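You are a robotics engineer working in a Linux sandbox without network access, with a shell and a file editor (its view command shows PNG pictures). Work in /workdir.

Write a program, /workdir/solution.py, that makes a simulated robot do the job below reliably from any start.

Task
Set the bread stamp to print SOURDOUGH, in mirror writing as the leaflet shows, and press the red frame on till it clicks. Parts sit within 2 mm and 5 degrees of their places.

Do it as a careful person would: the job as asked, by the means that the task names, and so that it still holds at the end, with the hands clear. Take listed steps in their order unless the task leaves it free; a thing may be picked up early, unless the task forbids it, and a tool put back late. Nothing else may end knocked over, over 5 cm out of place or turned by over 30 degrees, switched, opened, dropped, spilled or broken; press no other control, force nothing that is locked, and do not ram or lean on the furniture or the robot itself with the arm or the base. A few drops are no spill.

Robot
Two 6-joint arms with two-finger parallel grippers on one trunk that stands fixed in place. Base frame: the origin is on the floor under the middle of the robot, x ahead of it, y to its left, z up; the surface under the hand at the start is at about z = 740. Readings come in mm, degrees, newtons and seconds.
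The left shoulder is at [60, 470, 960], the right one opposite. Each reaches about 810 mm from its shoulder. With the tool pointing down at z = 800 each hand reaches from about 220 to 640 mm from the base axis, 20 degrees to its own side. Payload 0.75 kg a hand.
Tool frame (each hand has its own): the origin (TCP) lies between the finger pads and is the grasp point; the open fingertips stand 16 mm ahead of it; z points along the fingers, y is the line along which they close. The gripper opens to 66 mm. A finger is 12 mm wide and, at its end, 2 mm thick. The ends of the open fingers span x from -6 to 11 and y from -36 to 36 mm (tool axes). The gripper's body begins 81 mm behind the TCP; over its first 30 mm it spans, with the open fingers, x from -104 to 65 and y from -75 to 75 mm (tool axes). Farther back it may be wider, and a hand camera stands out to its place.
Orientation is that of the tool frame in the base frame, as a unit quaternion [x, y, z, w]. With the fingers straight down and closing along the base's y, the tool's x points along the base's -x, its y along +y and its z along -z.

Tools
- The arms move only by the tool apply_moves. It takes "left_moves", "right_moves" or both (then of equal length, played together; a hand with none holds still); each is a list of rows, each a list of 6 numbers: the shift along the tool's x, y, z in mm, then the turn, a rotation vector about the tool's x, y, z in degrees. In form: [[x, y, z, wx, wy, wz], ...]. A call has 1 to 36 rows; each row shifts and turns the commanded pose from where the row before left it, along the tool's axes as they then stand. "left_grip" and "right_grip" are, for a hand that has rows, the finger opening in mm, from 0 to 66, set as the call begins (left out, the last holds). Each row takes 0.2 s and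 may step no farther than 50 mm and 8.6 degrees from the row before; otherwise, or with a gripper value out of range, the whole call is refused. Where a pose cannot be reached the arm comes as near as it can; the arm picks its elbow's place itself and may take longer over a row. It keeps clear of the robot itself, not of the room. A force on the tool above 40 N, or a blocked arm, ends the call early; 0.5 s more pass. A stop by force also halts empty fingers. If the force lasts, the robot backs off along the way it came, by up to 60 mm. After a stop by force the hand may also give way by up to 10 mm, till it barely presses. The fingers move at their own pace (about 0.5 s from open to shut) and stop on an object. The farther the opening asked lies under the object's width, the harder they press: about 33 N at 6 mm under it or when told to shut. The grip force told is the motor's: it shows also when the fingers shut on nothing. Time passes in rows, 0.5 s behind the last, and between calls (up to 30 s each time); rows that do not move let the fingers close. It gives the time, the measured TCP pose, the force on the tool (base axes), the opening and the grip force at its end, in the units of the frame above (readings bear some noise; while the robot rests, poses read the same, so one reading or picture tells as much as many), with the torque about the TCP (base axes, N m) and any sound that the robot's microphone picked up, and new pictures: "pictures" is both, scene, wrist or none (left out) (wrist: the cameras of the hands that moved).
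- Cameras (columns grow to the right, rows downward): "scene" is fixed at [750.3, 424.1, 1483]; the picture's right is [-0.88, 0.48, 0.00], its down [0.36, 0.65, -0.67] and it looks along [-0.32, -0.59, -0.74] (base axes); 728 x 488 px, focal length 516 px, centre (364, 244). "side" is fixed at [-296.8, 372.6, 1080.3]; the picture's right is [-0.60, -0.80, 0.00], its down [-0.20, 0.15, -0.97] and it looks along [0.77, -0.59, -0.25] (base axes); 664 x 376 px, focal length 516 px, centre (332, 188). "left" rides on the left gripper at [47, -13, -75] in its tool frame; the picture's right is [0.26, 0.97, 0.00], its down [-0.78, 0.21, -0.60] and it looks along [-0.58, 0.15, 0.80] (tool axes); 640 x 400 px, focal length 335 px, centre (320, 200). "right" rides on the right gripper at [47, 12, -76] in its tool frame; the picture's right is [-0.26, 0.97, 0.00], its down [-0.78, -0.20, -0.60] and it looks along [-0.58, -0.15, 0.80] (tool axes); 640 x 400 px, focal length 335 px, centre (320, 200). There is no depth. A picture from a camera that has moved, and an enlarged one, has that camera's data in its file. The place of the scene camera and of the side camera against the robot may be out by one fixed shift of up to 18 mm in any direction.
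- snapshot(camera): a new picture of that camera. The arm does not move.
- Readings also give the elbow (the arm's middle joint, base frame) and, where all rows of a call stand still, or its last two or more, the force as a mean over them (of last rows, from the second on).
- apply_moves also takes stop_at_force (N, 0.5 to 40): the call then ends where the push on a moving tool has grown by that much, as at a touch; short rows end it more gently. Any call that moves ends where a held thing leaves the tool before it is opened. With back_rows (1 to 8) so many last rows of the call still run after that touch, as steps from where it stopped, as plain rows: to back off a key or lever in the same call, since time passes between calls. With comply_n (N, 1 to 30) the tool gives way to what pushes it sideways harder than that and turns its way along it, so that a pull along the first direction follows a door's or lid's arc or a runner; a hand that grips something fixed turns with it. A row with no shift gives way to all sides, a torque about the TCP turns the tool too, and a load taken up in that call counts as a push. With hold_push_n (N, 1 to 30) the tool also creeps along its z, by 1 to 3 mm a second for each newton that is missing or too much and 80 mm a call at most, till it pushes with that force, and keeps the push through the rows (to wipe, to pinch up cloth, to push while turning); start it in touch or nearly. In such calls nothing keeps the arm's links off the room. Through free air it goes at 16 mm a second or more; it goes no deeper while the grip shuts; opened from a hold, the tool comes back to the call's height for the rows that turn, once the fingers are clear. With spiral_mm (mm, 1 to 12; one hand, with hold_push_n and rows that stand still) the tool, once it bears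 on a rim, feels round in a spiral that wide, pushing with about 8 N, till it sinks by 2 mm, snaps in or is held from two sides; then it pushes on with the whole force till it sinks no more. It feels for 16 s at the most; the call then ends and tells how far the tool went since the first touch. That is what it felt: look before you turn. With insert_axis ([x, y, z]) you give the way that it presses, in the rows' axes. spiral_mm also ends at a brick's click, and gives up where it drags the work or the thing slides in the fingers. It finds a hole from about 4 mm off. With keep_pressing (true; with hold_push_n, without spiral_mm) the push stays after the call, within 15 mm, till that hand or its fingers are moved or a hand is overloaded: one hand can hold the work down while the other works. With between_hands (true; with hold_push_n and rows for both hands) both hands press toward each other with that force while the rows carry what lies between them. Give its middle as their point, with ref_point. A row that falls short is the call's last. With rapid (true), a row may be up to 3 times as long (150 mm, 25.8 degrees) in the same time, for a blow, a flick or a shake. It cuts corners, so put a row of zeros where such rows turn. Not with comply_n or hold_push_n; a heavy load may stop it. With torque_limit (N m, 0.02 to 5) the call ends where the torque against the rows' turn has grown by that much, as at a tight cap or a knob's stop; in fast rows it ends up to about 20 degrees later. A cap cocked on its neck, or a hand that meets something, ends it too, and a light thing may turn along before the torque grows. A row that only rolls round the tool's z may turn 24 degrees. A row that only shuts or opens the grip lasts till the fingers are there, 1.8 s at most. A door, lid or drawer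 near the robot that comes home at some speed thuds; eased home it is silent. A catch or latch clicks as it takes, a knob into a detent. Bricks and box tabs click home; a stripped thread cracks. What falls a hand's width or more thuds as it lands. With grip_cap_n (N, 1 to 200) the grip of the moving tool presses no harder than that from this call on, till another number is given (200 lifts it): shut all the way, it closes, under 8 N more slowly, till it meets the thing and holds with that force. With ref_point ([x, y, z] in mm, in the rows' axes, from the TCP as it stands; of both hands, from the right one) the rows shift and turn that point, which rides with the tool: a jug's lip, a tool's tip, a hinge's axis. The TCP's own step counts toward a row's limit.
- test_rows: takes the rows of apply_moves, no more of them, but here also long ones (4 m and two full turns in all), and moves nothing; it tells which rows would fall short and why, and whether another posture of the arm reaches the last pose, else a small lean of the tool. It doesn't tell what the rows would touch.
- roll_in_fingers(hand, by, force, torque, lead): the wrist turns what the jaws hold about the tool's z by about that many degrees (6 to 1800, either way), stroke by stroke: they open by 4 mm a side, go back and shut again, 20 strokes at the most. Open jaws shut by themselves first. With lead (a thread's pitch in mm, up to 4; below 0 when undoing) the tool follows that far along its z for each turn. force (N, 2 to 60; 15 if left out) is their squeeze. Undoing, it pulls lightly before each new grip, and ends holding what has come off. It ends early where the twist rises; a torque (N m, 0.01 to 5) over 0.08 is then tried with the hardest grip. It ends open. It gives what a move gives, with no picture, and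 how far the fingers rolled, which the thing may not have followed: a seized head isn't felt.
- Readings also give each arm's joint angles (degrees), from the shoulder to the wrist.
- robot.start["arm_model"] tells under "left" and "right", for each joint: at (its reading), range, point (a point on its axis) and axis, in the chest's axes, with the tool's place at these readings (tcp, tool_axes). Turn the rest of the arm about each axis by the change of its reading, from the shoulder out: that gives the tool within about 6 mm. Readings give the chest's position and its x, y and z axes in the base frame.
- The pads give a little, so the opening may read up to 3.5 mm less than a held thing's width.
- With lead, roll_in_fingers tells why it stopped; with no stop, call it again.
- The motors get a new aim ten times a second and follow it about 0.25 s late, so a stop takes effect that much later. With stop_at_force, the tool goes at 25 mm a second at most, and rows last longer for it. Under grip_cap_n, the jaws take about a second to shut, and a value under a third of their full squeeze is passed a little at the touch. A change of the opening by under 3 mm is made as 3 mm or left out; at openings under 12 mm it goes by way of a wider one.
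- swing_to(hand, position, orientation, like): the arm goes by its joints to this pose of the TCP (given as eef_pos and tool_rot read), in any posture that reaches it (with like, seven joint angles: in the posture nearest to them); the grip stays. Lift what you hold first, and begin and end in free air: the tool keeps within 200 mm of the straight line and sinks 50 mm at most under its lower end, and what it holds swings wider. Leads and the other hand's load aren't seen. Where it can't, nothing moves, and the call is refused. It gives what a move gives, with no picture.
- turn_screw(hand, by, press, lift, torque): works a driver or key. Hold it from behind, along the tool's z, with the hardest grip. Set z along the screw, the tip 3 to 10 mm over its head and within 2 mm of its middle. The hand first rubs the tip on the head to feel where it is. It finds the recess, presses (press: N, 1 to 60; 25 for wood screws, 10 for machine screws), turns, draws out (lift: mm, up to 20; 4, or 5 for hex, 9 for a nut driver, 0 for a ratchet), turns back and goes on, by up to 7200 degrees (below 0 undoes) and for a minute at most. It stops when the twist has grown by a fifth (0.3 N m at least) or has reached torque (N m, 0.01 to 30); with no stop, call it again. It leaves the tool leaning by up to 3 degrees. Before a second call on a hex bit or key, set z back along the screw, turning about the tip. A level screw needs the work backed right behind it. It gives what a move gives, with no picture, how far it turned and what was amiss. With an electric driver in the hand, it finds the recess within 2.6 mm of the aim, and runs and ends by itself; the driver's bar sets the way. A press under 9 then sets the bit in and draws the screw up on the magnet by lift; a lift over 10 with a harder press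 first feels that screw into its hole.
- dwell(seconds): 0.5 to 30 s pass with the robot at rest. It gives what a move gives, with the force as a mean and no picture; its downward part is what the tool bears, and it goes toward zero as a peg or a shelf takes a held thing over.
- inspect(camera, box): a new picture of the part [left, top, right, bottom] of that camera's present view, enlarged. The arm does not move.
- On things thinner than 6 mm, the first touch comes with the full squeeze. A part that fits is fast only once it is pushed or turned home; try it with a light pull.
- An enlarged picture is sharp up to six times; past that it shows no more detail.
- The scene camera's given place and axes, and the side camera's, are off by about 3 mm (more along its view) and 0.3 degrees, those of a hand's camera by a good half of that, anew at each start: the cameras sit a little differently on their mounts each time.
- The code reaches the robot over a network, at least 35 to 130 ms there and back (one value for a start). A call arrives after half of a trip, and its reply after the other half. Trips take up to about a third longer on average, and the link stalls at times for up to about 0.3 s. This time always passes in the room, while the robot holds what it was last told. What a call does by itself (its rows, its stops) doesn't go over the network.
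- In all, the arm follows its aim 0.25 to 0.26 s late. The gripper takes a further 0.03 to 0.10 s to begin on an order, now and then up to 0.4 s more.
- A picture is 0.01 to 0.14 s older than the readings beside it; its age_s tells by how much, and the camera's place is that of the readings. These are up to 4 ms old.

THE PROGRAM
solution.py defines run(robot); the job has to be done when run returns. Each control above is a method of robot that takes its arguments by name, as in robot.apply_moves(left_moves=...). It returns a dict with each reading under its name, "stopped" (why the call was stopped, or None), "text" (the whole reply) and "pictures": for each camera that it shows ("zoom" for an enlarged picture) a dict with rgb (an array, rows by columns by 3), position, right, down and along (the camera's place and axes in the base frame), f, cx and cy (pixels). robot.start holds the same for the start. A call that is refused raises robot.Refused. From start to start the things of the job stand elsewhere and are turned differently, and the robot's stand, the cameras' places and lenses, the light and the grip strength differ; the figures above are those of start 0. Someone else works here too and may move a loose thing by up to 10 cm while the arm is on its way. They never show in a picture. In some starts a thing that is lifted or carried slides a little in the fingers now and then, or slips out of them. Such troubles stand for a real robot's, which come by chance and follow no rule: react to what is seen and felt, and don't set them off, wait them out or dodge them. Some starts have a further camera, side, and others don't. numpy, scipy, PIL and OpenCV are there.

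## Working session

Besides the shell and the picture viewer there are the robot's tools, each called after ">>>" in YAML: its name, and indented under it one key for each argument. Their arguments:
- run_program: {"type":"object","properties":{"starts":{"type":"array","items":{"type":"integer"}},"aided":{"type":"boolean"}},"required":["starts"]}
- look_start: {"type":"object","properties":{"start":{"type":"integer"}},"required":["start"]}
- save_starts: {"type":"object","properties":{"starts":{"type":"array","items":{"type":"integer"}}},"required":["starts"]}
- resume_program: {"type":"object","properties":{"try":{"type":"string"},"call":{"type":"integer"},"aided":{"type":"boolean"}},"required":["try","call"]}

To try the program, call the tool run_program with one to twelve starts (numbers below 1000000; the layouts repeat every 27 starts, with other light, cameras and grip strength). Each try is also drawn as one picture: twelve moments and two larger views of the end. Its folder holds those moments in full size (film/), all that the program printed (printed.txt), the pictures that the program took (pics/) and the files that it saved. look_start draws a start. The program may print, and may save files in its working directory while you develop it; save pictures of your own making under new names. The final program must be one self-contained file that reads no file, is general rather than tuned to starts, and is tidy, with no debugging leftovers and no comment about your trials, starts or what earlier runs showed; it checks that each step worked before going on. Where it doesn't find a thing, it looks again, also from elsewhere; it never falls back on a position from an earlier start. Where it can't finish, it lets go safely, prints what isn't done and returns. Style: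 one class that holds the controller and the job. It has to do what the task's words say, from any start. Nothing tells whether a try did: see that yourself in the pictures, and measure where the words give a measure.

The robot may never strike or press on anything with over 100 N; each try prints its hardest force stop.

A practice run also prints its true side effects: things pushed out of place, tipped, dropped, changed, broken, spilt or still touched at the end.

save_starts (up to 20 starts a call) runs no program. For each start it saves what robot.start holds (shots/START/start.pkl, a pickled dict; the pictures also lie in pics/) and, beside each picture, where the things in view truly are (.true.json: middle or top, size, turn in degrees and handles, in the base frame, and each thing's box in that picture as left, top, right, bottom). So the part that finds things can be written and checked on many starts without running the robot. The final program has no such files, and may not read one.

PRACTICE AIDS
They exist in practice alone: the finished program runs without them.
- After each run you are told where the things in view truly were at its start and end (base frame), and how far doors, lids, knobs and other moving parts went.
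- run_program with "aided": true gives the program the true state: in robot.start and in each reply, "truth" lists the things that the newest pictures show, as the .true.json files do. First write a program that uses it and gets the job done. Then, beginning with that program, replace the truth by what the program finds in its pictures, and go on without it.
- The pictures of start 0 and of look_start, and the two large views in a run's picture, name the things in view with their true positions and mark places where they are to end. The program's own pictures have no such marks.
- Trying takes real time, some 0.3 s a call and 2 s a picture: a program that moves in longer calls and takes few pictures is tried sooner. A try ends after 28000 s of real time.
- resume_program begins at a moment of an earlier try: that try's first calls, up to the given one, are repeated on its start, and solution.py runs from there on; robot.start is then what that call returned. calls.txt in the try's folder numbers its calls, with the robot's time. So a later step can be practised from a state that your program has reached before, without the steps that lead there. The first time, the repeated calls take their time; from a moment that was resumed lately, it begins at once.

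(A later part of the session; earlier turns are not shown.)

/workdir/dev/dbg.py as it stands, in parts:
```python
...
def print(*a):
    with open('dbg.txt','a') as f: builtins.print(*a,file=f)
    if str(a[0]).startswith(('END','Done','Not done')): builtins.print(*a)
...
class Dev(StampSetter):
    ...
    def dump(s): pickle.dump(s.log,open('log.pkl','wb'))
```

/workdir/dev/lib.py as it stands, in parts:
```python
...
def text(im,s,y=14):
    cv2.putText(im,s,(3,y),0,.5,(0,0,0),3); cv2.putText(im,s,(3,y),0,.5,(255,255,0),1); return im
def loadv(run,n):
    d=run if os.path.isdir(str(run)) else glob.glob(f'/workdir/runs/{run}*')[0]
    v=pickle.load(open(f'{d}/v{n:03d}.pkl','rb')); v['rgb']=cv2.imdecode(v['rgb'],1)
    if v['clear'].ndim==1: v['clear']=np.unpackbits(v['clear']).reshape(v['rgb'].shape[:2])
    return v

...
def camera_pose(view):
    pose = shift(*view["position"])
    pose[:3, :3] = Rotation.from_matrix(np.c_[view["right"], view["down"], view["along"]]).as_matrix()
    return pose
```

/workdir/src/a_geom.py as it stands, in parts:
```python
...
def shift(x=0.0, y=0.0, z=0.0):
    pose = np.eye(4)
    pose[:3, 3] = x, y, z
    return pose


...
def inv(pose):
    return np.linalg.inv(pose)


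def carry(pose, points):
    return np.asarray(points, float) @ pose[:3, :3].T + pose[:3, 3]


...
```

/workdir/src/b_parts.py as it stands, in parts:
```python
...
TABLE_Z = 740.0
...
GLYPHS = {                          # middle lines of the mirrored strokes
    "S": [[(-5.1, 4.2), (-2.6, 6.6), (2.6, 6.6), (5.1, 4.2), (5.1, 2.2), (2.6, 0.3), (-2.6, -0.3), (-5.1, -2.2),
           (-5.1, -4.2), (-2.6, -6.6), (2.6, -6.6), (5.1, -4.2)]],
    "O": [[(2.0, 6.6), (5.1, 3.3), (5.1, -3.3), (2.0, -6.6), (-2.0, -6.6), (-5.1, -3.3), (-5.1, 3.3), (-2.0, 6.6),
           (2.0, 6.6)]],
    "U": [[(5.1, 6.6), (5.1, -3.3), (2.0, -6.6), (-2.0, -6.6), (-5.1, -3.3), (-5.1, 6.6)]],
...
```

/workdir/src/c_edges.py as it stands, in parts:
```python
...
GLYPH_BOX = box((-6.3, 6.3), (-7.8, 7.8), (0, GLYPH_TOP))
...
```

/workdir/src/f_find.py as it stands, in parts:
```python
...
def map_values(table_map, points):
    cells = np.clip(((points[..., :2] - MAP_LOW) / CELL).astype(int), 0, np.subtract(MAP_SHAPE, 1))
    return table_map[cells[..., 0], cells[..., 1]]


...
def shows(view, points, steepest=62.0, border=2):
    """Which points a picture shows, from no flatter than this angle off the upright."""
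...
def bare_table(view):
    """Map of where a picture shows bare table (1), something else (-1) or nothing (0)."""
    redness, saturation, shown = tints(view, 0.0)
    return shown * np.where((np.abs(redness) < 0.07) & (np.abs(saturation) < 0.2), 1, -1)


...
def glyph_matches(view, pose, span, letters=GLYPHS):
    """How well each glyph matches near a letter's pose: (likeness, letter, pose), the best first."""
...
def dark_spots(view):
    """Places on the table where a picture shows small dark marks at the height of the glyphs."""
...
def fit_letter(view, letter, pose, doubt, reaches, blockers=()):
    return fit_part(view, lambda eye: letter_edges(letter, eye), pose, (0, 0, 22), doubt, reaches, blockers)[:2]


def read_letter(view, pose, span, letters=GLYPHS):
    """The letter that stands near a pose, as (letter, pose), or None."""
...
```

View /tmp/s107b.png

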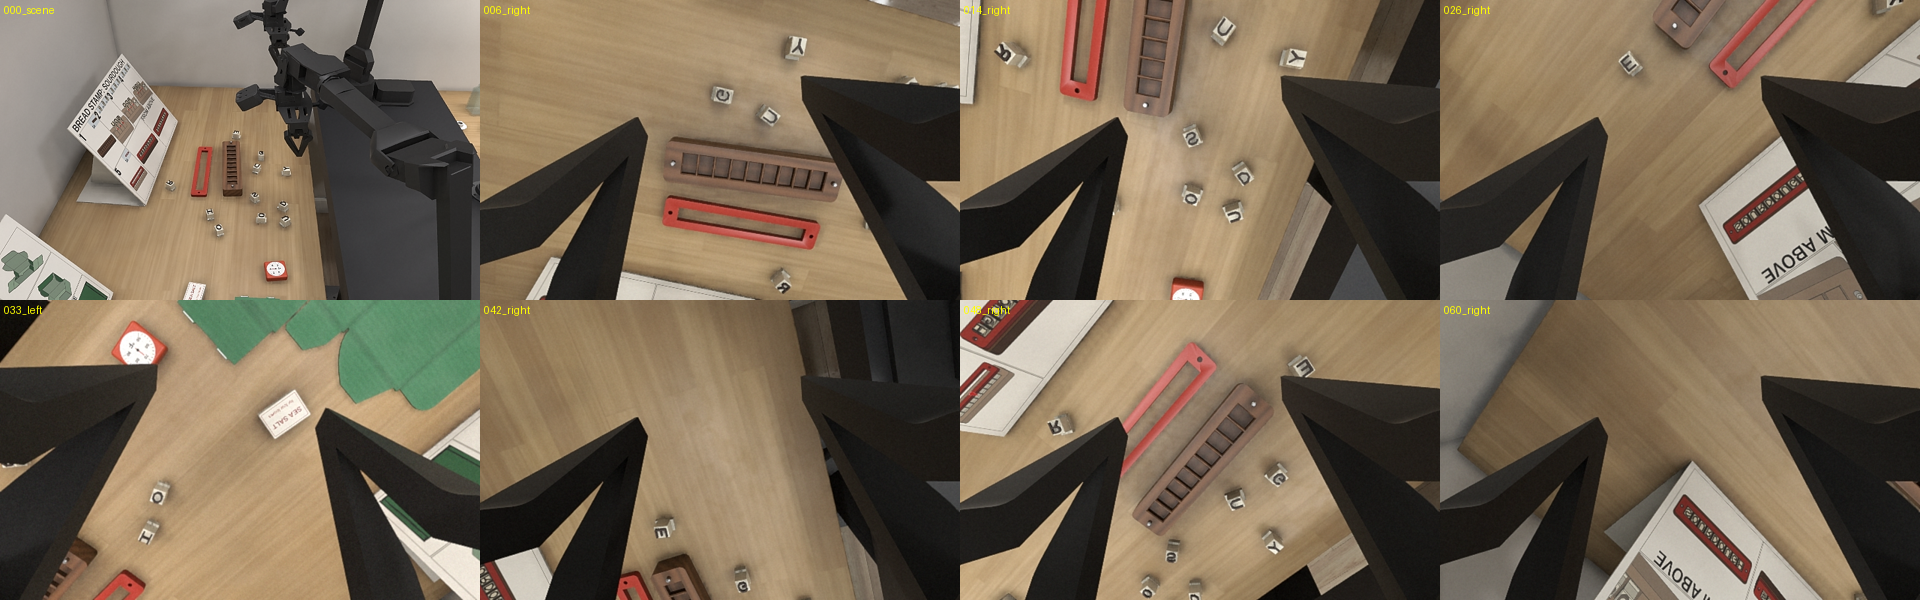

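```bash
cd /workdir && cat runs/042_start107/pics/289_zoom.json | head -50; echo; python3 - <<'E'
import json, numpy as np, glob
for n in ["147_zoom","129_zoom","134_zoom","286_zoom","289_zoom","373_zoom"]:
    try: d=json.load(open(f"runs/042_start107/pics/{n}.json"))
    except Exception as e: print(n,e); continue
    print(n, {k:(v if not isinstance(v,list) else np.round(v,2).tolist()) for k,v in d.items()})
E
python3 - <<'E'
from PIL import Image, ImageDraw
names="007 008 009 010 015 017 018 019 020 021 022 027 034 035 043 044 049 050 051 052 053 054 055 056".split()
W,H=320,200
sheet=Image.new("RGB",(6*W,4*H))
for k,n in enumerate(names):
    im=Image.open(f"/workdir/runs/042_start107/pics/{n}_zoom.png").convert("RGB").resize((W,H))
    ImageDraw.Draw(im).text((4,4),n,fill=(255,255,0))
    sheet.paste(im,((k%6)*W,(k//6)*H))
sheet.save("/tmp/s107c.png")
E
```

```text
{"position": [245.3, -35.6, 902.0], "right": [-0.6241, 0.7722, -0.1188], "down": [0.5856, 0.563, 0.5831], "along": [0.5172, 0.2943, -0.8036], "f": 697.8, "cx": 349.2, "cy": 416.7, "age_s": 0.106}
147_zoom {'position': [486.5, -162.7, 919.6], 'right': [0.99, -0.09, 0.05], 'down': [-0.1, -0.74, 0.67], 'along': [-0.02, -0.67, -0.74], 'f': 572.6, 'cx': 444.8, 'cy': 341.9, 'age_s': 0.094}
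129_zoom {'position': [448.6, -160.9, 912.9], 'right': [1.0, -0.06, 0.06], 'down': [-0.09, -0.67, 0.73], 'along': [-0.0, -0.74, -0.68], 'f': 700.5, 'cx': 361.8, 'cy': 418.3, 'age_s': 0.109}
134_zoom {'position': [402.5, -186.1, 903.9], 'right': [-0.57, -0.82, 0.06], 'down': [-0.68, 0.52, 0.52], 'along': [-0.45, 0.25, -0.85], 'f': 680.1, 'cx': 346.4, 'cy': 406.1, 'age_s': 0.101}
286_zoom {'position': [443.3, -77.0, 918.7], 'right': [0.99, -0.08, 0.08], 'down': [-0.12, -0.67, 0.73], 'along': [-0.01, -0.73, -0.68], 'f': 720.3, 'cx': 370.5, 'cy': 430.1, 'age_s': 0.105}
289_zoom {'position': [245.3, -35.6, 902.0], 'right': [-0.62, 0.77, -0.12], 'down': [0.59, 0.56, 0.58], 'along': [0.52, 0.29, -0.8], 'f': 697.8, 'cx': 349.2, 'cy': 416.7, 'age_s': 0.106}
373_zoom {'position': [299.5, -16.4, 904.4], 'right': [-0.95, -0.31, 0.02], 'down': [-0.23, 0.74, 0.64], 'along': [-0.22, 0.6, -0.77], 'f': 732.1, 'cx': 352.8, 'cy': 437.2, 'age_s': 0.104}
```

View /tmp/s107c.png

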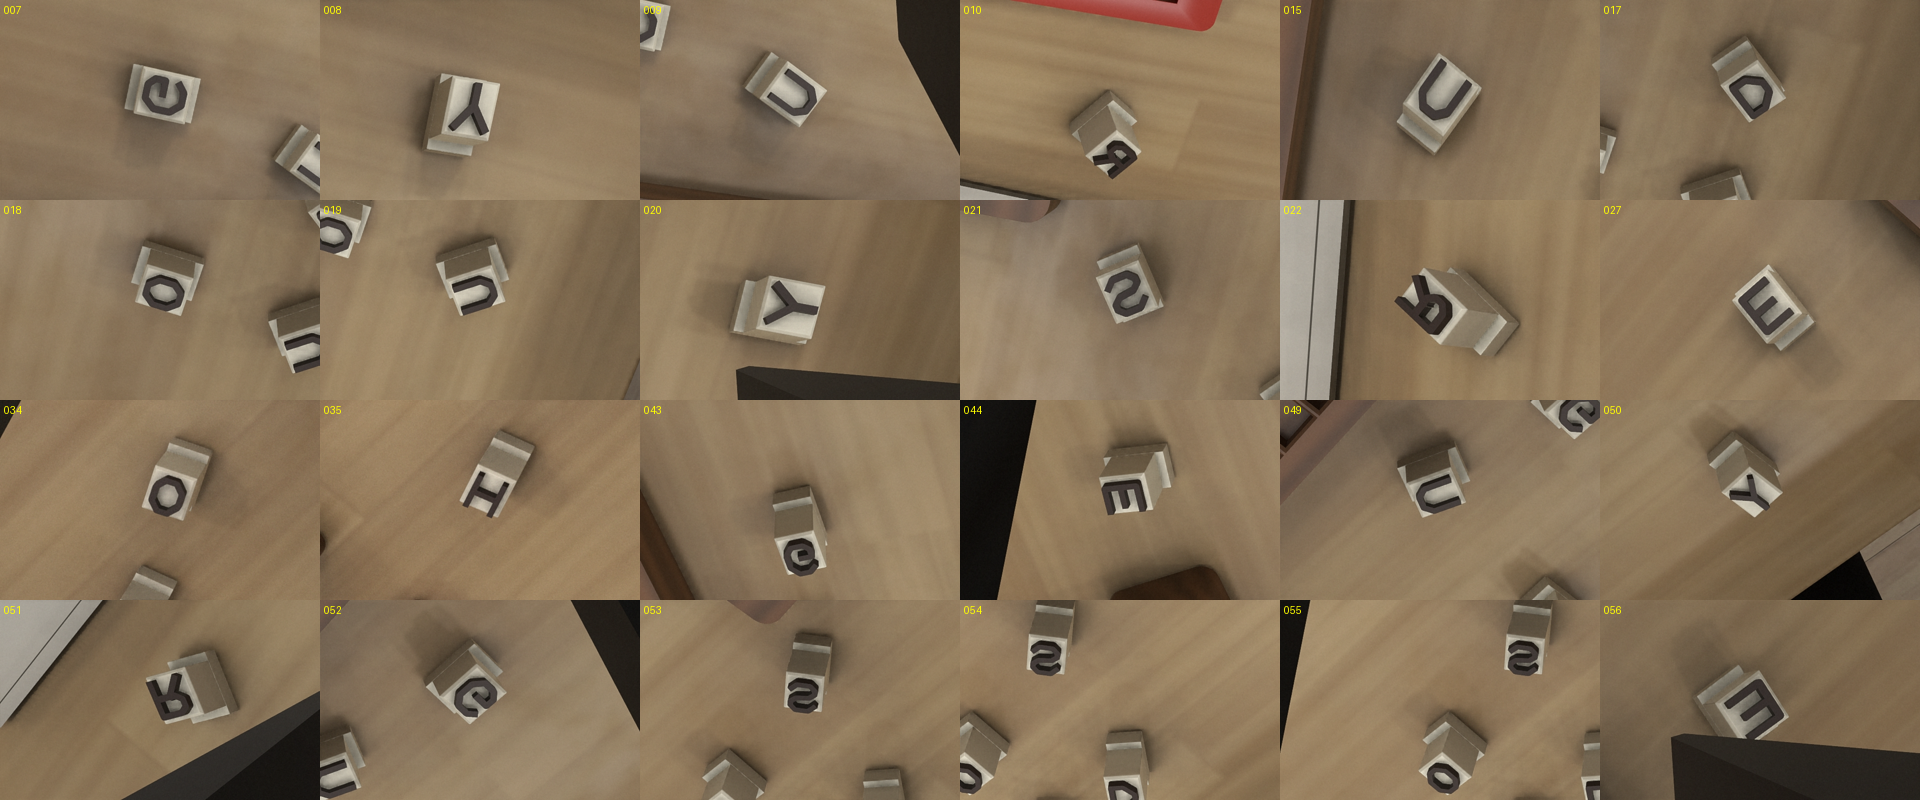

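```bash
cd /workdir && cat dev/lib.py; echo -----; cat dev/mk.sh; echo -----; cat dev/final.py; echo -----; cat dev/ed.py; ls dev src; nproc
```

```text
import glob,pickle,sys,json,time,os
for f in sorted(glob.glob('/workdir/src/[a-g]_*.py')): exec(compile(open(f).read(),f,'exec'))
np.set_printoptions(precision=2,suppress=True,linewidth=200)
def draw(view,pose,rows,im=None,k=1):
    if im is None: im=cv2.resize(view['rgb'],None,fx=k,fy=k,interpolation=cv2.INTER_CUBIC)
    a=project(view,carry(pose,rows[:,:3]-rows[:,3:6]))[0]*k-.5;b=project(view,carry(pose,rows[:,:3]+rows[:,3:6]))[0]*k-.5
    for i,(p,q) in enumerate(zip(a,b)):
        if np.abs(p).max()>5000: continue
        h=rows[i,10] if rows.shape[1]>10 else 1
        cv2.line(im,tuple((p*16).astype(int).tolist()),tuple((q*16).astype(int).tolist()),(0,255,0) if h>0.4 else (255,0,255),1,cv2.LINE_AA,4)
    return im
def tile(ims,cols,out='/tmp/a.png',k=1):
    if k!=1: ims=[cv2.resize(i,None,fx=k,fy=k,interpolation=cv2.INTER_AREA) for i in ims]
    h=max(i.shape[0] for i in ims);w=max(i.shape[1] for i in ims); M=np.zeros((h*((len(ims)+cols-1)//cols),w*cols,3),np.uint8)
    for n,i in enumerate(ims):
        if i.ndim==2: i=np.dstack([i]*3)
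        M[n//cols*h:n//cols*h+i.shape[0],n%cols*w:n%cols*w+i.shape[1]]=i
    cv2.imwrite(out,M[...,::-1])
def text(im,s,y=14):
    cv2.putText(im,s,(3,y),0,.5,(0,0,0),3); cv2.putText(im,s,(3,y),0,.5,(255,255,0),1); return im
def loadv(run,n):
    d=run if os.path.isdir(str(run)) else glob.glob(f'/workdir/runs/{run}*')[0]
    v=pickle.load(open(f'{d}/v{n:03d}.pkl','rb')); v['rgb']=cv2.imdecode(v['rgb'],1)
    if v['clear'].ndim==1: v['clear']=np.unpackbits(v['clear']).reshape(v['rgb'].shape[:2])
    return v

def DEBUG(*a): print('      ',*a)

def camera_pose(view):
    pose = shift(*view["position"])
    pose[:3, :3] = Rotation.from_matrix(np.c_[view["right"], view["down"], view["along"]]).as_matrix()
    return pose
-----
cd /workdir; cat src/*.py dev/dbg.py dev/$1.py > solution.py; python3 -c "import solution"
-----
import glob,re,ast,sys
head='''"""Sets the bread stamp to print SOURDOUGH and presses its red frame on.

The hand cameras survey the table. Each letter is then carried to its pocket and lowered into it by
sight; last, the frame is laid round the letters and pushed till its click is heard. The arms' readings
are not exact, so every part is found in a close picture, by its edges, just before it is touched.
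"""

'''
body=''.join(open(f).read() for f in sorted(glob.glob('/workdir/src/*.py')))
body=''.join(l for l in body.splitlines(True) if not re.match(r'\s*(self\.debug|DEBUG)\(',l))
out=head+body.rstrip('\n')+'\n\n\ndef run(robot):\n    StampSetter(robot).work()\n'
ast.parse(out); open(sys.argv[1] if len(sys.argv)>1 else '/workdir/solution.py','w').write(out)
tree=ast.parse(out)
defs=[n.name for n in ast.walk(tree) if isinstance(n,ast.FunctionDef)]+[t.id for n in tree.body if isinstance(n,ast.Assign) for x in n.targets for t in ast.walk(x) if isinstance(t,ast.Name)]
uses=[n.id for n in ast.walk(tree) if isinstance(n,ast.Name) and isinstance(n.ctx,ast.Load)]+[n.attr for n in ast.walk(tree) if isinstance(n,ast.Attribute)]
print('unused',[d for d in defs if d not in uses])
for f in ast.walk(tree):
    if isinstance(f,ast.FunctionDef):
        st={n.id for n in ast.walk(f) if isinstance(n,ast.Name) and isinstance(n.ctx,ast.Store)}|{a.arg for a in f.args.args}
        ld={n.id for n in ast.walk(f) if isinstance(n,ast.Name) and isinstance(n.ctx,ast.Load)}
        if st-ld-{'_','self'}: print(f.name,st-ld-{'_','self'})
        sh=st&{n.name for n in tree.body if isinstance(n,ast.FunctionDef)}
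        if sh: print('shadow',f.name,sh)
for i,l in enumerate(out.split('\n'),1):
    if len(l)>120: print(i,len(l),l.strip()[:60])
print(len(out.split('\n')),'lines')
-----
def sub(path, old, new, count=1):
    path=path if '/' in path else __import__('glob').glob(f'/workdir/src/{path}_*.py')[0]
    s=open(path).read(); assert old in s, (path, old); open(path,'w').write(s.replace(old,new,count))
def cut(path, start, end, new):
    """replace from start up to (not including) end"""
    path=path if '/' in path else __import__('glob').glob(f'/workdir/src/{path}_*.py')[0]
    s=open(path).read(); i=s.index(start); j=s.index(end,i+1) if end else len(s)
    open(path,'w').write(s[:i]+new+s[j:])
dev:
_res.py
ba1.py
ba2.py
base.py
brief.py
cal.py
dbg.py
doubt.py
drop.py
e1.py
e10.py
e2.py
e3.py
e4.py
e5.py
e6.py
e7.py
e8.py
e9.py
ed.py
fake.py
final.py
fing.py
full.py
gridv.py
keep
kin.py
late.sh
lay.py
lib.py
mk.sh
mont.py
plot.py
res.sh
show.py
t1.py
t10.py
t11.py
t12.py
t13.py
t14.py
t15.py
t16.py
t17.py
t18.py
t19.py
t2.py
t20.py
t21.py
t22.py
t23.py
t24.py
t25.py
t26.py
t27.py
t28.py
t29.py
t3.py
t30.py
t4.py
t5.py
t6.py
t7.py
t8.py
t9.py
vis0.py
vn.py
x1.py
x2.py
x3.py

src:
a_geom.py
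b_parts.py
c_edges.py
d_fit.py
e_arm.py
f_find.py
g_plan.py
h_class.py
2
```

```bash
cd /workdir && ls runs/040_start* -d; ls runs/040_start85 | head -30; head -c 3500 runs/040_start85/dbg.txt; cat dev/full.py 2>/dev/null | head -120
```

```text
runs/040_start81
runs/040_start82
runs/040_start83
runs/040_start84
runs/040_start85
runs/040_start86
runs/040_start87
runs/040_start88
runs/040_start89
runs/040_start90
runs/040_start91
runs/040_start92
calls.txt
ck000.pkl
ck059.pkl
ck080.pkl
ck109.pkl
ck113.pkl
ck142.pkl
ck169.pkl
ck202.pkl
ck207.pkl
ck215.pkl
ck244.pkl
ck248.pkl
ck252.pkl
ck283.pkl
ck310.pkl
ck345.pkl
ck380.pkl
ck384.pkl
ck388.pkl
ck392.pkl
ck396.pkl
ck423.pkl
dbg.txt
film
film.png
log.pkl
ov.pkl
pics
printed.txt
      checkpoint 0 step
   t=6.8 #2 l n=15 err [ 2.3  -1.88 -1.2 ] q [-0.13  0.58 -0.29 -0.25 -0.22 -0.09] F [5.2, -1.4, 0.3]
   t=10.1 #4 r n=7 err [-1.4 -1.7  0.3] q [-0.05 -0.69  0.91 -0.07 -0.59  0.19] F [-9.1, -5.7, -2.4]
       pitch [80, 99] 0.71
       pitch [70, 97] 0.85
   t=27.9 #14 r n=15 err [-0.7  -0.7   2.59] q [-0.02 -0.44  0.22  0.12  0.02  0.27] F [-7.2, -14.4, -3.8]
   t=39.8 #22 r n=26 err [ 1.1   2.1  -1.07] q [ 0.27  0.27 -0.31 -0.11 -0.18 -0.16] F [9.0, 2.7, 1.7]
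   t=46.2 #28 r n=8 err [ 2.6   1.32 -1.38] q [ 0.23  0.87 -0.51 -0.07  0.08  0.25] F [4.5, 3.2, 0.7]
   t=50.4 #30 l n=11 err [-1.   1.2  3.1] q [ 0.06 -0.78  0.6  -0.03 -0.31 -0.25] F [-10.9, 7.1, -3.5]
   t=56.9 #34 l n=11 err [ 2.3  -3.28 -2.15] q [-0.7   0.93 -0.43  0.12 -0.   -0.02] F [4.4, -2.4, 1.4]
   t=62.0 #36 r n=16 err [ 0.4   0.2  -0.58] q [-0.02  0.44 -0.25  0.08  0.26  0.27] F [1.9, 0.9, -1.5]
   t=69.9 #42 r n=11 err [-2.  -2.   0.5] q [-0.11 -0.52  0.66  0.15 -0.11  0.12] F [-5.5, -3.3, -1.1]
   t=79.0 #51 r n=15 err [0.1  2.1  0.03] q [ 0.19  0.03 -0.1   0.14  0.06 -0.33] F [-5.4, -0.3, -1.6]
   t=83.8 #54 r n=11 err [ 4.1  -1.68 -2.57] q [-0.54  1.03 -0.42  0.07 -0.27 -0.61] F [7.6, -0.4, 2.1]
   t=88.8 #56 l n=15 err [0.3  0.2  2.95] q [ 0.1  -0.15 -0.36 -0.14  0.22 -0.05] F [-5.7, 3.3, -1.8]
SURVEY t 88.8 U:383,-455,-97 D:405,-294,-146 G:313,-264,-112 Y:329,-196,-88 O:376,26,176 U:363,-104,-13 H:392,-146,-95 E:475,-383,-101 R:293,-149,88 O:509,-12,-151 S:444,40,140 block:497,-241,-81 frame:603,-150,-92
      checkpoint 59 step
TAKE right S [444.  40.] 140 spin -90 tilt -21 x 0 q [53. 68. 47. -1. 43.  3.] cpu 39.6
   t=97.3 #61 l n=15 err [ 2.9  -0.78 -0.11] q [-0.09  0.82 -0.73  0.03  0.28  0.49] F [6.1, -1.6, 1.4]
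   t=102.6 #63 r n=17 err [-0.36  1.65 -0.91] q [ 0.08  0.47 -0.8   0.17  0.6   0.03] F [1.5, 0.7, 3.2]
   t=105.1 #65 r n=4 err [-5.28 -3.05 -6.31] q [ 0.27  0.06  0.81 -0.25  0.42  0.15] F [-10.2, -13.9, 2.9]
   t=106.8 #67 r n=2 err [-2.01  0.67 -0.81] q [ 0.19  0.17 -0.29 -0.03  0.5  -0.  ] F [-12.0, -14.1, 2.2]
   t=109.0 #68 r n=5 err [-1.01 -1.59 -3.14] q [-0.03  0.36 -0.28  0.09  0.66 -0.24] F [-7.1, -10.5, 2.2]
   t=110.2 #69 r n=1 err [-1.77 -0.52 -2.76] q [ 0.03  0.19  0.06  0.29  0.15 -0.1 ] F [-0.4, 0.4, -4.4]
   t=113.2 #71 r n=3 err [-0.4 -0.6 -3. ] q [ 0.05  0.44 -0.39 -0.22  0.43  0.2 ] F [-0.5, 1.1, -6.0]
   width 16.0
   t=118.8 #73 r n=18 err [ 0.79 -1.96 -0.  ] q [-0.24 -0.    0.02  0.12 -0.19 -0.37] F [3.3, 0.2, 3.0]
      v38 load moved [-0.78  0.07 -3.48  1.4  -0.68  0.18]
   t=120.4 #75 r n=2 err [ 1.74  0.82 -0.15] q [ 0.17  0.14 -0.3  -0.15 -0.19  0.06] F [2.7, 1.3, 3.0]
   t=122.1 #76 r n=3 err [-0.46 -0.62 -1.16] q [-0.    0.06  0.08 -0.2  -0.13 -0.11] F [-9.0, 0.3, 2.8]
   t=123.8 #77 r n=3 err [-0.02 -0.23  4.44] q [-0.02 -0.46 -0.09 -0.22  0.59  0.45] F [-11.2, 0.4, 7.7]
   t=125.0 #78 r n=1 err [ 0.5 -0.4  0.2] q [ 0.02  0.02 -0.14 -0.22  0.03  0.26] F [8.3, -1.2, -1.5]
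   t=128.2 #80 r n=5 err [-1.32 -0.85 -0.8 ] q [-0.04 -0.03  0.19 -0.21  0.05 -0.3 ] F [-1.1, -0.4, -6.0]
      checkpoint 80 step
TAKE right S [ 564. -424.] 180 spin 180 tilt -0 x 0 q [ 4. 56. 67.  3. 57.  3.] cpu 41.5
   t=133.6 #82 r n=17 err [ 0.3  -1.7   0.78] q [-0.12 -0.11  0.03 -0.22 -0.03 -0.05] F [2.0, -0.2, 3.5]
   t=135.7 #84 r n=3 err [ 0.69 -3.75  1.56] q [-0.41 -0.12 -0.11 -0.07  0.19 -0.25] F [0.5, -1.1, 3.6]
   t=138.3 #86 r n=6 err [-1.73 -0.22 -1.21] q [ 0.01  0.06  0.15 -0.05  0.17 -0.01] F [-9.3, -0.8, 3def run(robot):
    s=Dev(robot)
    try: s.work()
    finally: s.dump(); print('END',s.seated,s.framed,s.clicked,s.state['t'])
```

```bash
cd /workdir && cat dev/dbg.py; ls runs/040_start85 | sed -n 30,60p; grep -n "debug\|DEBUG" src/*.py; for r in runs/036_* runs/040_* runs/041_*; do grep -h "SURVEY" $r/dbg.txt | head -1 | python3 -c "
import sys,collections
l=sys.stdin.read().split()
c=collections.Counter(x.split(':')[0] for x in l[3:])
print('$r', ''.join(sorted(k*v for k,v in c.items() if len(k)==1)))"; done
```

```text
import pickle,time,glob
np.set_printoptions(precision=2,suppress=True,linewidth=200)
import builtins
def print(*a):
    with open('dbg.txt','a') as f: builtins.print(*a,file=f)
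    if str(a[0]).startswith(('END','Done','Not done')): builtins.print(*a)
def DEBUG(*a): print('      ',*a)
class Counted:
    def __init__(s,robot): s.r=robot; s.n=0; s.start=robot.start; s.Refused=robot.Refused
    def __getattr__(s,name):
        def call(**k):
            s.n+=1; r=getattr(s.r,name)(**k)
            heard=[l for l in r.get('text','').split('\n') if any(w in l.lower() for w in ('sound','heard','click','thud'))]
            if heard or r.get('stopped'): print('HEARD',s.n,heard,r.get('stopped'),{k:v for k,v in r.items() if 'sound' in k})
            return r
        return call
class Dev(StampSetter):
    def __init__(s,robot,resume=None):
        s.n=0; s.log=[]
        if resume:
            s.clicked=s.framed=False; s.missing=None; s.failures=[]; s.upside_down=False; s.spares=[]; s.doubted=set(); s.unchecked=[]; s.__dict__.update(pickle.load(open(resume,'rb'))); s.robot=Counted(robot); s.robot.n=int(resume[-7:-4])
            if 'left_eef_pos' in robot.start: s.note(robot.start)
        else: super().__init__(Counted(robot))
    def checkpoint(s,what):
        print('      checkpoint',s.robot.n,what)
        d={k:v for k,v in s.__dict__.items() if k not in('robot','outlooks','overviews','log')}
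        d['state']={k:v for k,v in s.state.items() if k!='pictures'}
        pickle.dump(d,open(f'ck{s.robot.n:03d}.pkl','wb'))
    def view(s,hand,points=None):
        v=super().view(hand,points); s.n+=1; v['n']=s.n
        pickle.dump({**v,'clear':np.packbits(v['clear']),'rgb':cv2.imencode('.png',v['rgb'])[1],'tool':s.pose(hand),'read':s.reading[hand],'width':s.width(hand),'hand':hand,'load':s.load,'block':s.block,'frame':s.frame,'seated':s.seated},open(f'v{s.n:03d}.pkl','wb'))
        return v
    def follow(s,hand,path,grip=None,**o):
        q0=joint_angles(s.reading[hand],s.shoulder[hand]); a0=joint_angles(s.aim[hand],s.shoulder[hand])
        super().follow(hand,path,grip,**o); r=True
        q=joint_angles(s.reading[hand],s.shoulder[hand]); a=joint_angles(s.aim[hand],s.shoulder[hand])
        s.log.append((hand,s.state['t'],q0,a0,np.array(path),a,q,s.state[hand+'_contact_force'],r,s.width(hand),s.load and s.load['name'],0))
        e=s.reading[hand][:3,3]-tool_pose(path[-1],s.shoulder[hand])[:3,3]
        print(f"   t={s.state['t']:.1f} #{s.robot.n} {hand[0]} n={len(path)} err",e,'q',q-path[-1],'F',s.state[hand+'_contact_force'])
    def debug(s,*a):
        if a[0]=='survey': s.overviews=a[1]
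        else: print(f'      v{s.n}',*a)
    def step(s):
        s.checkpoint('step'); return super().step()
    def survey(s):
        super().survey()
        print('SURVEY t',s.state['t'],' '.join(f"{l['name']}:{l['pose'][0,3]:.0f},{l['pose'][1,3]:.0f},{heading(l['pose']):.0f}" for l in s.parts()))
        pickle.dump((s.overviews,s.letters,s.block,s.frame),open('ov.pkl','wb'))
    def take(s,hand,part,grasp):
        g=grasp@DOWN; tilt=np.degrees(np.arcsin(grasp[2,0])); spin=np.degrees(np.arctan2(-grasp[0,1],grasp[1,1]))
        print('TAKE',hand,part['name'],part['pose'][:2,3].round(),round(heading(part['pose'])),f'spin {spin:.0f} tilt {tilt:.0f} x {grasp[0,3]:.0f}','q',s.joints_for(hand,part['pose']@grasp).round(),'cpu',round(time.process_time(),1))
        super().take(hand,part,grasp); print('   width',s.width(hand))
    def sight_load(s,view):
        g=s.load['grip']; r=super().sight_load(view); d=twist(inv(g)@s.load['grip'])
        if np.abs(d).max()>.7: s.debug('load moved',d)
        return r
    def dump(s): pickle.dump(s.log,open('log.pkl','wb'))
printed.txt
solution.py
v001.pkl
v002.pkl
v003.pkl
v004.pkl
v005.pkl
v006.pkl
v007.pkl
v008.pkl
v009.pkl
v010.pkl
v011.pkl
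v012.pkl
v013.pkl
v014.pkl
v015.pkl
v016.pkl
v017.pkl
v018.pkl
v019.pkl
v020.pkl
v021.pkl
v022.pkl
v023.pkl
v024.pkl
v025.pkl
v026.pkl
v027.pkl
v028.pkl
v029.pkl
src/d_fit.py:128:    DEBUG("pitch", [round(evidence(fit)) for fit in (second, best)], round(best[1], 2))
src/d_fit.py:158:    DEBUG("hole", round(outline_score, 2), round(score, 2), len(samples))
src/h_class.py:306:            self.debug("fallen", twist(pose), block is not None and twist(inv(self.block["pose"]) @ pose))
src/h_class.py:336:        self.debug("survey", views)
src/h_class.py:456:            self.debug("frame on table", round(score, 2), twist(inv(guess) @ pose))
src/h_class.py:517:            self.debug("frame in hand", round(score, 2))
src/h_class.py:572:        self.debug("block", round(score, 2), len(samples))
src/h_class.py:581:        self.debug("doubted", self.doubted, letter_scores(samples)) if self.doubted else None
src/h_class.py:627:            self.debug("off", twist(inv(self.block["pose"] @ seat) @ self.load_pose()))
src/h_class.py:652:                    self.debug("wiggle")
src/h_class.py:662:                self.debug("wiggle")
src/h_class.py:746:        self.debug("touch", (inv(goal) @ self.pose(hand))[:3, 3])
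src/h_class.py:751:                self.debug("pressed", force, (inv(goal) @ self.pose(hand))[:3, 3], self.state[hand + "_mean force"])
src/h_class.py:763:        self.debug("spare", name, off)
runs/036_start69 DEGHOORSUUY
runs/036_start70 DEGHOORSUUY
runs/036_start71 DEGHOORSUUY
runs/036_start72 DEGHOORSUUY
runs/036_start73 DEGHOORSUUY
runs/036_start74 DEGHOORSUUY
runs/036_start75 DEGHOORSUUY
runs/036_start76 DEGHOORSUUY
runs/036_start77 DEGHOORSUUY
runs/036_start78 DEGHOORSUUY
runs/036_start79 DEGHOORSUUY
runs/036_start80 DEGHOORSUUY
runs/040_start81 DEGHORSUUY
runs/040_start82 DEGHOORSUUY
runs/040_start83 DEGHOORSUUY
runs/040_start84 DEGHOORSUUY
runs/040_start85 DEGHOORSUUY
runs/040_start86 DEGHOORSUUY
runs/040_start87 DEGHOORSUUY
runs/040_start88 DEGHOORSUY
runs/040_start89 DEGHOORSUUY
runs/040_start90 DEGHOORSUUY
runs/040_start91 DEHORSUUY
runs/040_start92 DEHOORSUUY
runs/041_start100 DEGHOORSUUY
runs/041_start101 DEGHOORSUUY
runs/041_start102 DEGHOORSUUY
runs/041_start93 DEGHOORSUUY
runs/041_start94 DEGHOORSUUY
runs/041_start95 DEGHOORSUUY
runs/041_start96 DEGHOORSUUY
runs/041_start97 DEGHOORSUUY
runs/041_start98 DEGHOORSUUY
runs/041_start99 DEGHOORSUUY
```

```bash
cd /workdir && cat > dev/t31.py <<'E'
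exec(open('/workdir/dev/lib.py').read())
import collections
def cases(run):
    vs=sorted(glob.glob(run+'/v*.pkl')); meta=[]
    for f in vs:
        v=pickle.load(open(f,'rb')); meta.append((v['n'],v['load'] and v['load']['name'],v['width']))
    for k in range(2,len(meta)):
        if meta[k][1] in GLYPHS and meta[k-1][1] is None and meta[k-2][1] is None and 25<meta[k-1][2]<45 and 25<meta[k-2][2]<45:
            yield meta[k][1],meta[k-2][0],meta[k-1][0]
def guess_of(v):
    h,w=v['rgb'].shape[:2]
    ray=np.array(v['along'])+np.array(v['right'])*(w/2-v['cx'])/v['f']+np.array(v['down'])*(h/2-v['cy'])/v['f']
    p=v['position']+ray*(TABLE_Z+13-v['position'][2])/ray[2]
    return shift(p[0],p[1],TABLE_Z)
if __name__=='__main__':
    out=[]
    for run in sys.argv[2:]:
        for name,a,b in cases(run):
            for kind,n in (('rough',a),('fine',b)):
                v=loadv(run,n); f=read_letter(v,guess_of(v),20,name)
                if not f: print(run,n,name,'not found'); continue
                m=glyph_matches(v,f[1],3)
                row={}
                for like,l,g in m[:3]:
                    row[l]=(like,fit_letter(v,l,g,(10,5),(3,1.5,1.0,0.5))[1])
                allr=read_letter(v,f[1],3)
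                out.append((run,n,kind,name,row,allr and allr[0],f[1]))
    pickle.dump(out,open(sys.argv[1],'wb'))
E
export OMP_NUM_THREADS=1 OPENBLAS_NUM_THREADS=1
(timeout 560 python3 dev/t31.py /tmp/o1.pkl runs/040_start8[1-9] runs/040_start9* &
timeout 560 python3 dev/t31.py /tmp/o2.pkl runs/041_* ; wait)
python3 - <<'E'
import pickle,collections,numpy as np
o=pickle.load(open('/tmp/o1.pkl','rb'))+pickle.load(open('/tmp/o2.pkl','rb'))
for kind in ('rough','fine'):
    r=[x for x in o if x[2]==kind]; print(kind,len(r),'wrong with all glyphs',[(x[0],x[1],x[3],x[5]) for x in r if x[5]!=x[3]])
    acc=collections.Counter(); tot=collections.Counter()
    for x in r:
        tot[x[3]]+=1
        for l,(like,sc) in x[4].items():
            if l!=x[3] and like>0.45 and sc>0.55: acc[x[3],l]+=1
    print(' true letter taken for another:',{k:f'{v}/{tot[k[0]]}' for k,v in acc.most_common(14)})
    marg=[(sum(x[4][x[3]])-max(sum(v) for l,v in x[4].items() if l!=x[3]),x[0],x[1],x[3]) for x in r if x[3] in x[4]]
    print(' least margins',[(round(float(m[0]),2),*m[1:]) for m in sorted(marg)[:5]])
    marg=[(x[4][x[3]][0]-max(v[0] for l,v in x[4].items() if l!=x[3]),x[0],x[1],x[3]) for x in r if x[3] in x[4]]
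    print(' least likeness margins',[(round(float(m[0]),2),*m[1:]) for m in sorted(marg)[:5]])
E
```

```text
runs/041_start96 33 S not found
runs/040_start87 35 S not found
runs/040_start90 68 R not found
runs/040_start90 78 D not found
runs/040_start92 147 G not found
rough 246 wrong with all glyphs []
 true letter taken for another: {('O', 'D'): '57/57', ('O', 'G'): '57/57', ('U', 'D'): '51/52', ('U', 'O'): '49/52', ('S', 'G'): '30/31', ('S', 'O'): '26/31', ('G', 'O'): '26/26', ('R', 'H'): '25/29', ('D', 'O'): '24/24', ('D', 'G'): '24/24', ('G', 'S'): '24/26', ('H', 'R'): '23/24', ('R', 'U'): '22/29', ('S', 'E'): '4/31'}
 least margins [(-0.39, 'runs/040_start87', 94, 'O'), (-0.24, 'runs/041_start99', 89, 'O'), (-0.19, 'runs/040_start92', 118, 'O'), (0.12, 'runs/040_start86', 31, 'S'), (0.13, 'runs/040_start88', 56, 'S')]
 least likeness margins [(-0.01, 'runs/040_start92', 118, 'O'), (0.0, 'runs/041_start99', 89, 'O'), (0.01, 'runs/040_start87', 94, 'O'), (0.01, 'runs/040_start92', 69, 'O'), (0.02, 'runs/040_start86', 97, 'O')]
fine 251 wrong with all glyphs []
 true letter taken for another: {('O', 'D'): '56/57', ('O', 'G'): '54/57', ('U', 'D'): '49/52', ('U', 'O'): '44/52', ('S', 'G'): '32/33', ('S', 'O'): '28/33', ('G', 'S'): '27/27', ('G', 'O'): '27/27', ('D', 'O'): '25/25', ('D', 'G'): '23/25', ('H', 'R'): '23/24', ('R', 'H'): '18/30', ('R', 'U'): '14/30', ('U', 'R'): '4/52'}
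 least margins [(-0.37, 'runs/040_start87', 95, 'O'), (-0.35, 'runs/040_start86', 98, 'O'), (-0.35, 'runs/041_start99', 90, 'O'), (0.13, 'runs/040_start88', 57, 'S'), (0.14, 'runs/040_start92', 148, 'G')]
 least likeness margins [(0.0, 'runs/040_start92', 70, 'O'), (0.01, 'runs/040_start84', 85, 'O'), (0.01, 'runs/040_start92', 119, 'O'), (0.01, 'runs/040_start86', 32, 'S'), (0.01, 'runs/041_start99', 90, 'O')]
```

```bash
cd /workdir && cat > dev/t32.py <<'E'
exec(open('/workdir/dev/t31.py').read().split("if __name__")[0])
def survey_views(run):
    last=pickle.load(open(run+'/ov.pkl','rb'))[0][-1]['n']; out=[]; over=None
    for f in sorted(glob.glob(run+'/v*.pkl')):
        v=loadv(run,int(f[-7:-4]))
        if v['tool'][2,3]<TABLE_Z+200: break
        if v['f']<400:
            if v['n']>last: break
            over=v; continue
        out.append((over,v))
    return out
res=[]
for run in sys.argv[2:]:
    rows=[]; cache={}
    for over,v in survey_views(run):
        if over['n'] not in cache:
            bare=ndimage.uniform_filter((bare_table(over)>=0).astype(float),17)
            g=[glyph_matches(over,shift(*s),8)[0] for s in dark_spots(over) if map_values(bare,s)>0.4]
            cache[over['n']]=[x for x in sorted(g,key=lambda m:-m[0]) if x[0]>=0.68]
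        if not cache[over['n']]: print('no guess',run,v['n']); continue
        like,l,guess=cache[over['n']].pop(0)
        change=camera_pose(v)@inv(camera_pose(over))
        f=read_letter(v,change@guess,4)
        if not f: rows.append((v['n'],None,l,like,False,None)); continue
        whole=bool(shows(v,carry(f[1],GLYPH_BOX[1::2]),90).all())
        pre=bool(shows(over,carry(guess,GLYPH_BOX[1::2]),90).all())
        rows.append((v['n'],f[0],l,like,whole,f[1],pre))
    res.append((run,rows))
    print(run,'whole:',''.join(sorted(r[1] for r in rows if r[1] and r[4])),' partial:',[(r[0],r[1]) for r in rows if r[1] and not r[4]],' unread:',[(r[0],r[2]) for r in rows if not r[1]],flush=True)
pickle.dump(res,open(sys.argv[1],'wb'))
E
export OMP_NUM_THREADS=1 OPENBLAS_NUM_THREADS=1
(timeout 560 python3 dev/t32.py /tmp/p1.pkl runs/040_* runs/036_start7[0-4] > /tmp/p1.txt 2>&1 &
timeout 560 python3 dev/t32.py /tmp/p2.pkl runs/041_* runs/036_start69 runs/036_start7[5-9] runs/036_start80 > /tmp/p2.txt 2>&1; wait); cat /tmp/p1.txt /tmp/p2.txt
```

```text
runs/040_start81 whole: DDDEEEEEGGHHHOORRRSSSSUUUUUUUYYY  partial: []  unread: []
runs/040_start82 whole: DDEEGHHOOOORRRSSSUUUY  partial: []  unread: []
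runs/040_start83 whole: DDEEEEGGGHOOOOOORRSSUUUUUUUUY  partial: [(12, 'Y')]  unread: [(33, 'Y')]
runs/040_start84 whole: DDEGGGHHHOOORRSSUUYY  partial: []  unread: []
runs/040_start85 whole: DDDEEGGHHHOOOOOORRRSUUUUUYY  partial: []  unread: []
runs/040_start86 whole: DDEEEGGHHOOORRSSUUUYY  partial: [(21, 'E'), (29, 'S')]  unread: []
runs/040_start87 whole: DDDEEEGGOOORRRSSUUUUYYY  partial: [(13, 'H')]  unread: []
runs/040_start88 whole: DDDEEEGGHHHHOOOOOOOOOORRRRRRSSSUUUUUYYYYY  partial: []  unread: []
runs/040_start89 whole: DDEGGHHHOOOOOORRSUUUYYYY  partial: [(6, 'S'), (33, 'S')]  unread: []
runs/040_start90 whole: DDEEEEGGGHHOOORRRRRSSUUUYYY  partial: []  unread: []
runs/040_start91 whole: DDDEGHHHOOOORRRSSUUUUUUUUUYY  partial: [(23, 'R'), (45, 'S')]  unread: [(27, 'Y'), (42, 'U')]
runs/040_start92 whole: DDEEEEHHOOOOOORRRRRSSSSUUUUYY  partial: [(5, 'O'), (10, 'O'), (38, 'E')]  unread: []
runs/036_start70 whole: DDEEGGGHHOOOORRRSSUUUUUYYY  partial: [(27, 'Y')]  unread: []
runs/036_start71 whole: DDDEEEGGGHHHOOOORRRSSSUUUYYY  partial: []  unread: []
runs/036_start72 whole: DDDEEEGGHHOOORRSUUUYYY  partial: [(11, 'U'), (18, 'H'), (32, 'U')]  unread: []
runs/036_start73 whole: DDEEEEGGHHOOOORRSUUUUYY  partial: []  unread: []
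runs/036_start74 whole: DDEEGGHHOOOOOORSSUUUUUYY  partial: []  unread: [(17, 'Y'), (33, 'Y')]
runs/041_start100 whole: DDEEEGGHHHOOOOORRRSSUUUUYYY  partial: []  unread: []
runs/041_start101 whole: DDEEGGHHOOOOOORSSUUUUUYY  partial: []  unread: []
runs/041_start102 whole: DDEEEEEGGHOOOORRSSUUUUYY  partial: []  unread: []
runs/041_start93 whole: DEEEEGGGHHHOOORRSUUUUYY  partial: [(2, 'H'), (23, 'Y')]  unread: []
runs/041_start94 whole: DEEEEGGHOOORRSUUUUYY  partial: []  unread: []
runs/041_start95 whole: DDDEGGHHHOOORRRRSSSUUUUUY  partial: []  unread: []
runs/041_start96 whole: DDEGGHHHOOOORRSSUUUUUYYY  partial: []  unread: []
runs/041_start97 whole: DDDEEEEGGGHOORSSSUUUUYY  partial: []  unread: []
runs/041_start98 whole: DDEEEEGGGHHOOORRSSUUUYY  partial: []  unread: []
runs/041_start99 whole: DDDEEEGGHHOORRSUUUUYYY  partial: [(11, 'U')]  unread: []
runs/036_start69 whole: DDDEEGGGHHOOOORRSUUUUUUYY  partial: [(21, 'D')]  unread: []
runs/036_start75 whole: DDEEEEGGHOOORRSSUUUUYY  partial: []  unread: [(29, 'Y')]
runs/036_start76 whole: DEEEEGGHHOOOOORRSUUUUYY  partial: []  unread: []
runs/036_start77 whole: DDDEEEGGHOOOOOORRRSSSUUUUUUYYY  partial: []  unread: []
runs/036_start78 whole: DDEEEEGGHHOOORRSSUUUUYY  partial: [(17, 'O')]  unread: []
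runs/036_start79 whole: DDDEEEGGHHOOORRSSUUUYY  partial: [(4, 'E')]  unread: []
runs/036_start80 whole: DDEEEGGGGHHHOOOORRSSUUUUYYY  partial: [(33, 'Y')]  unread: []
```

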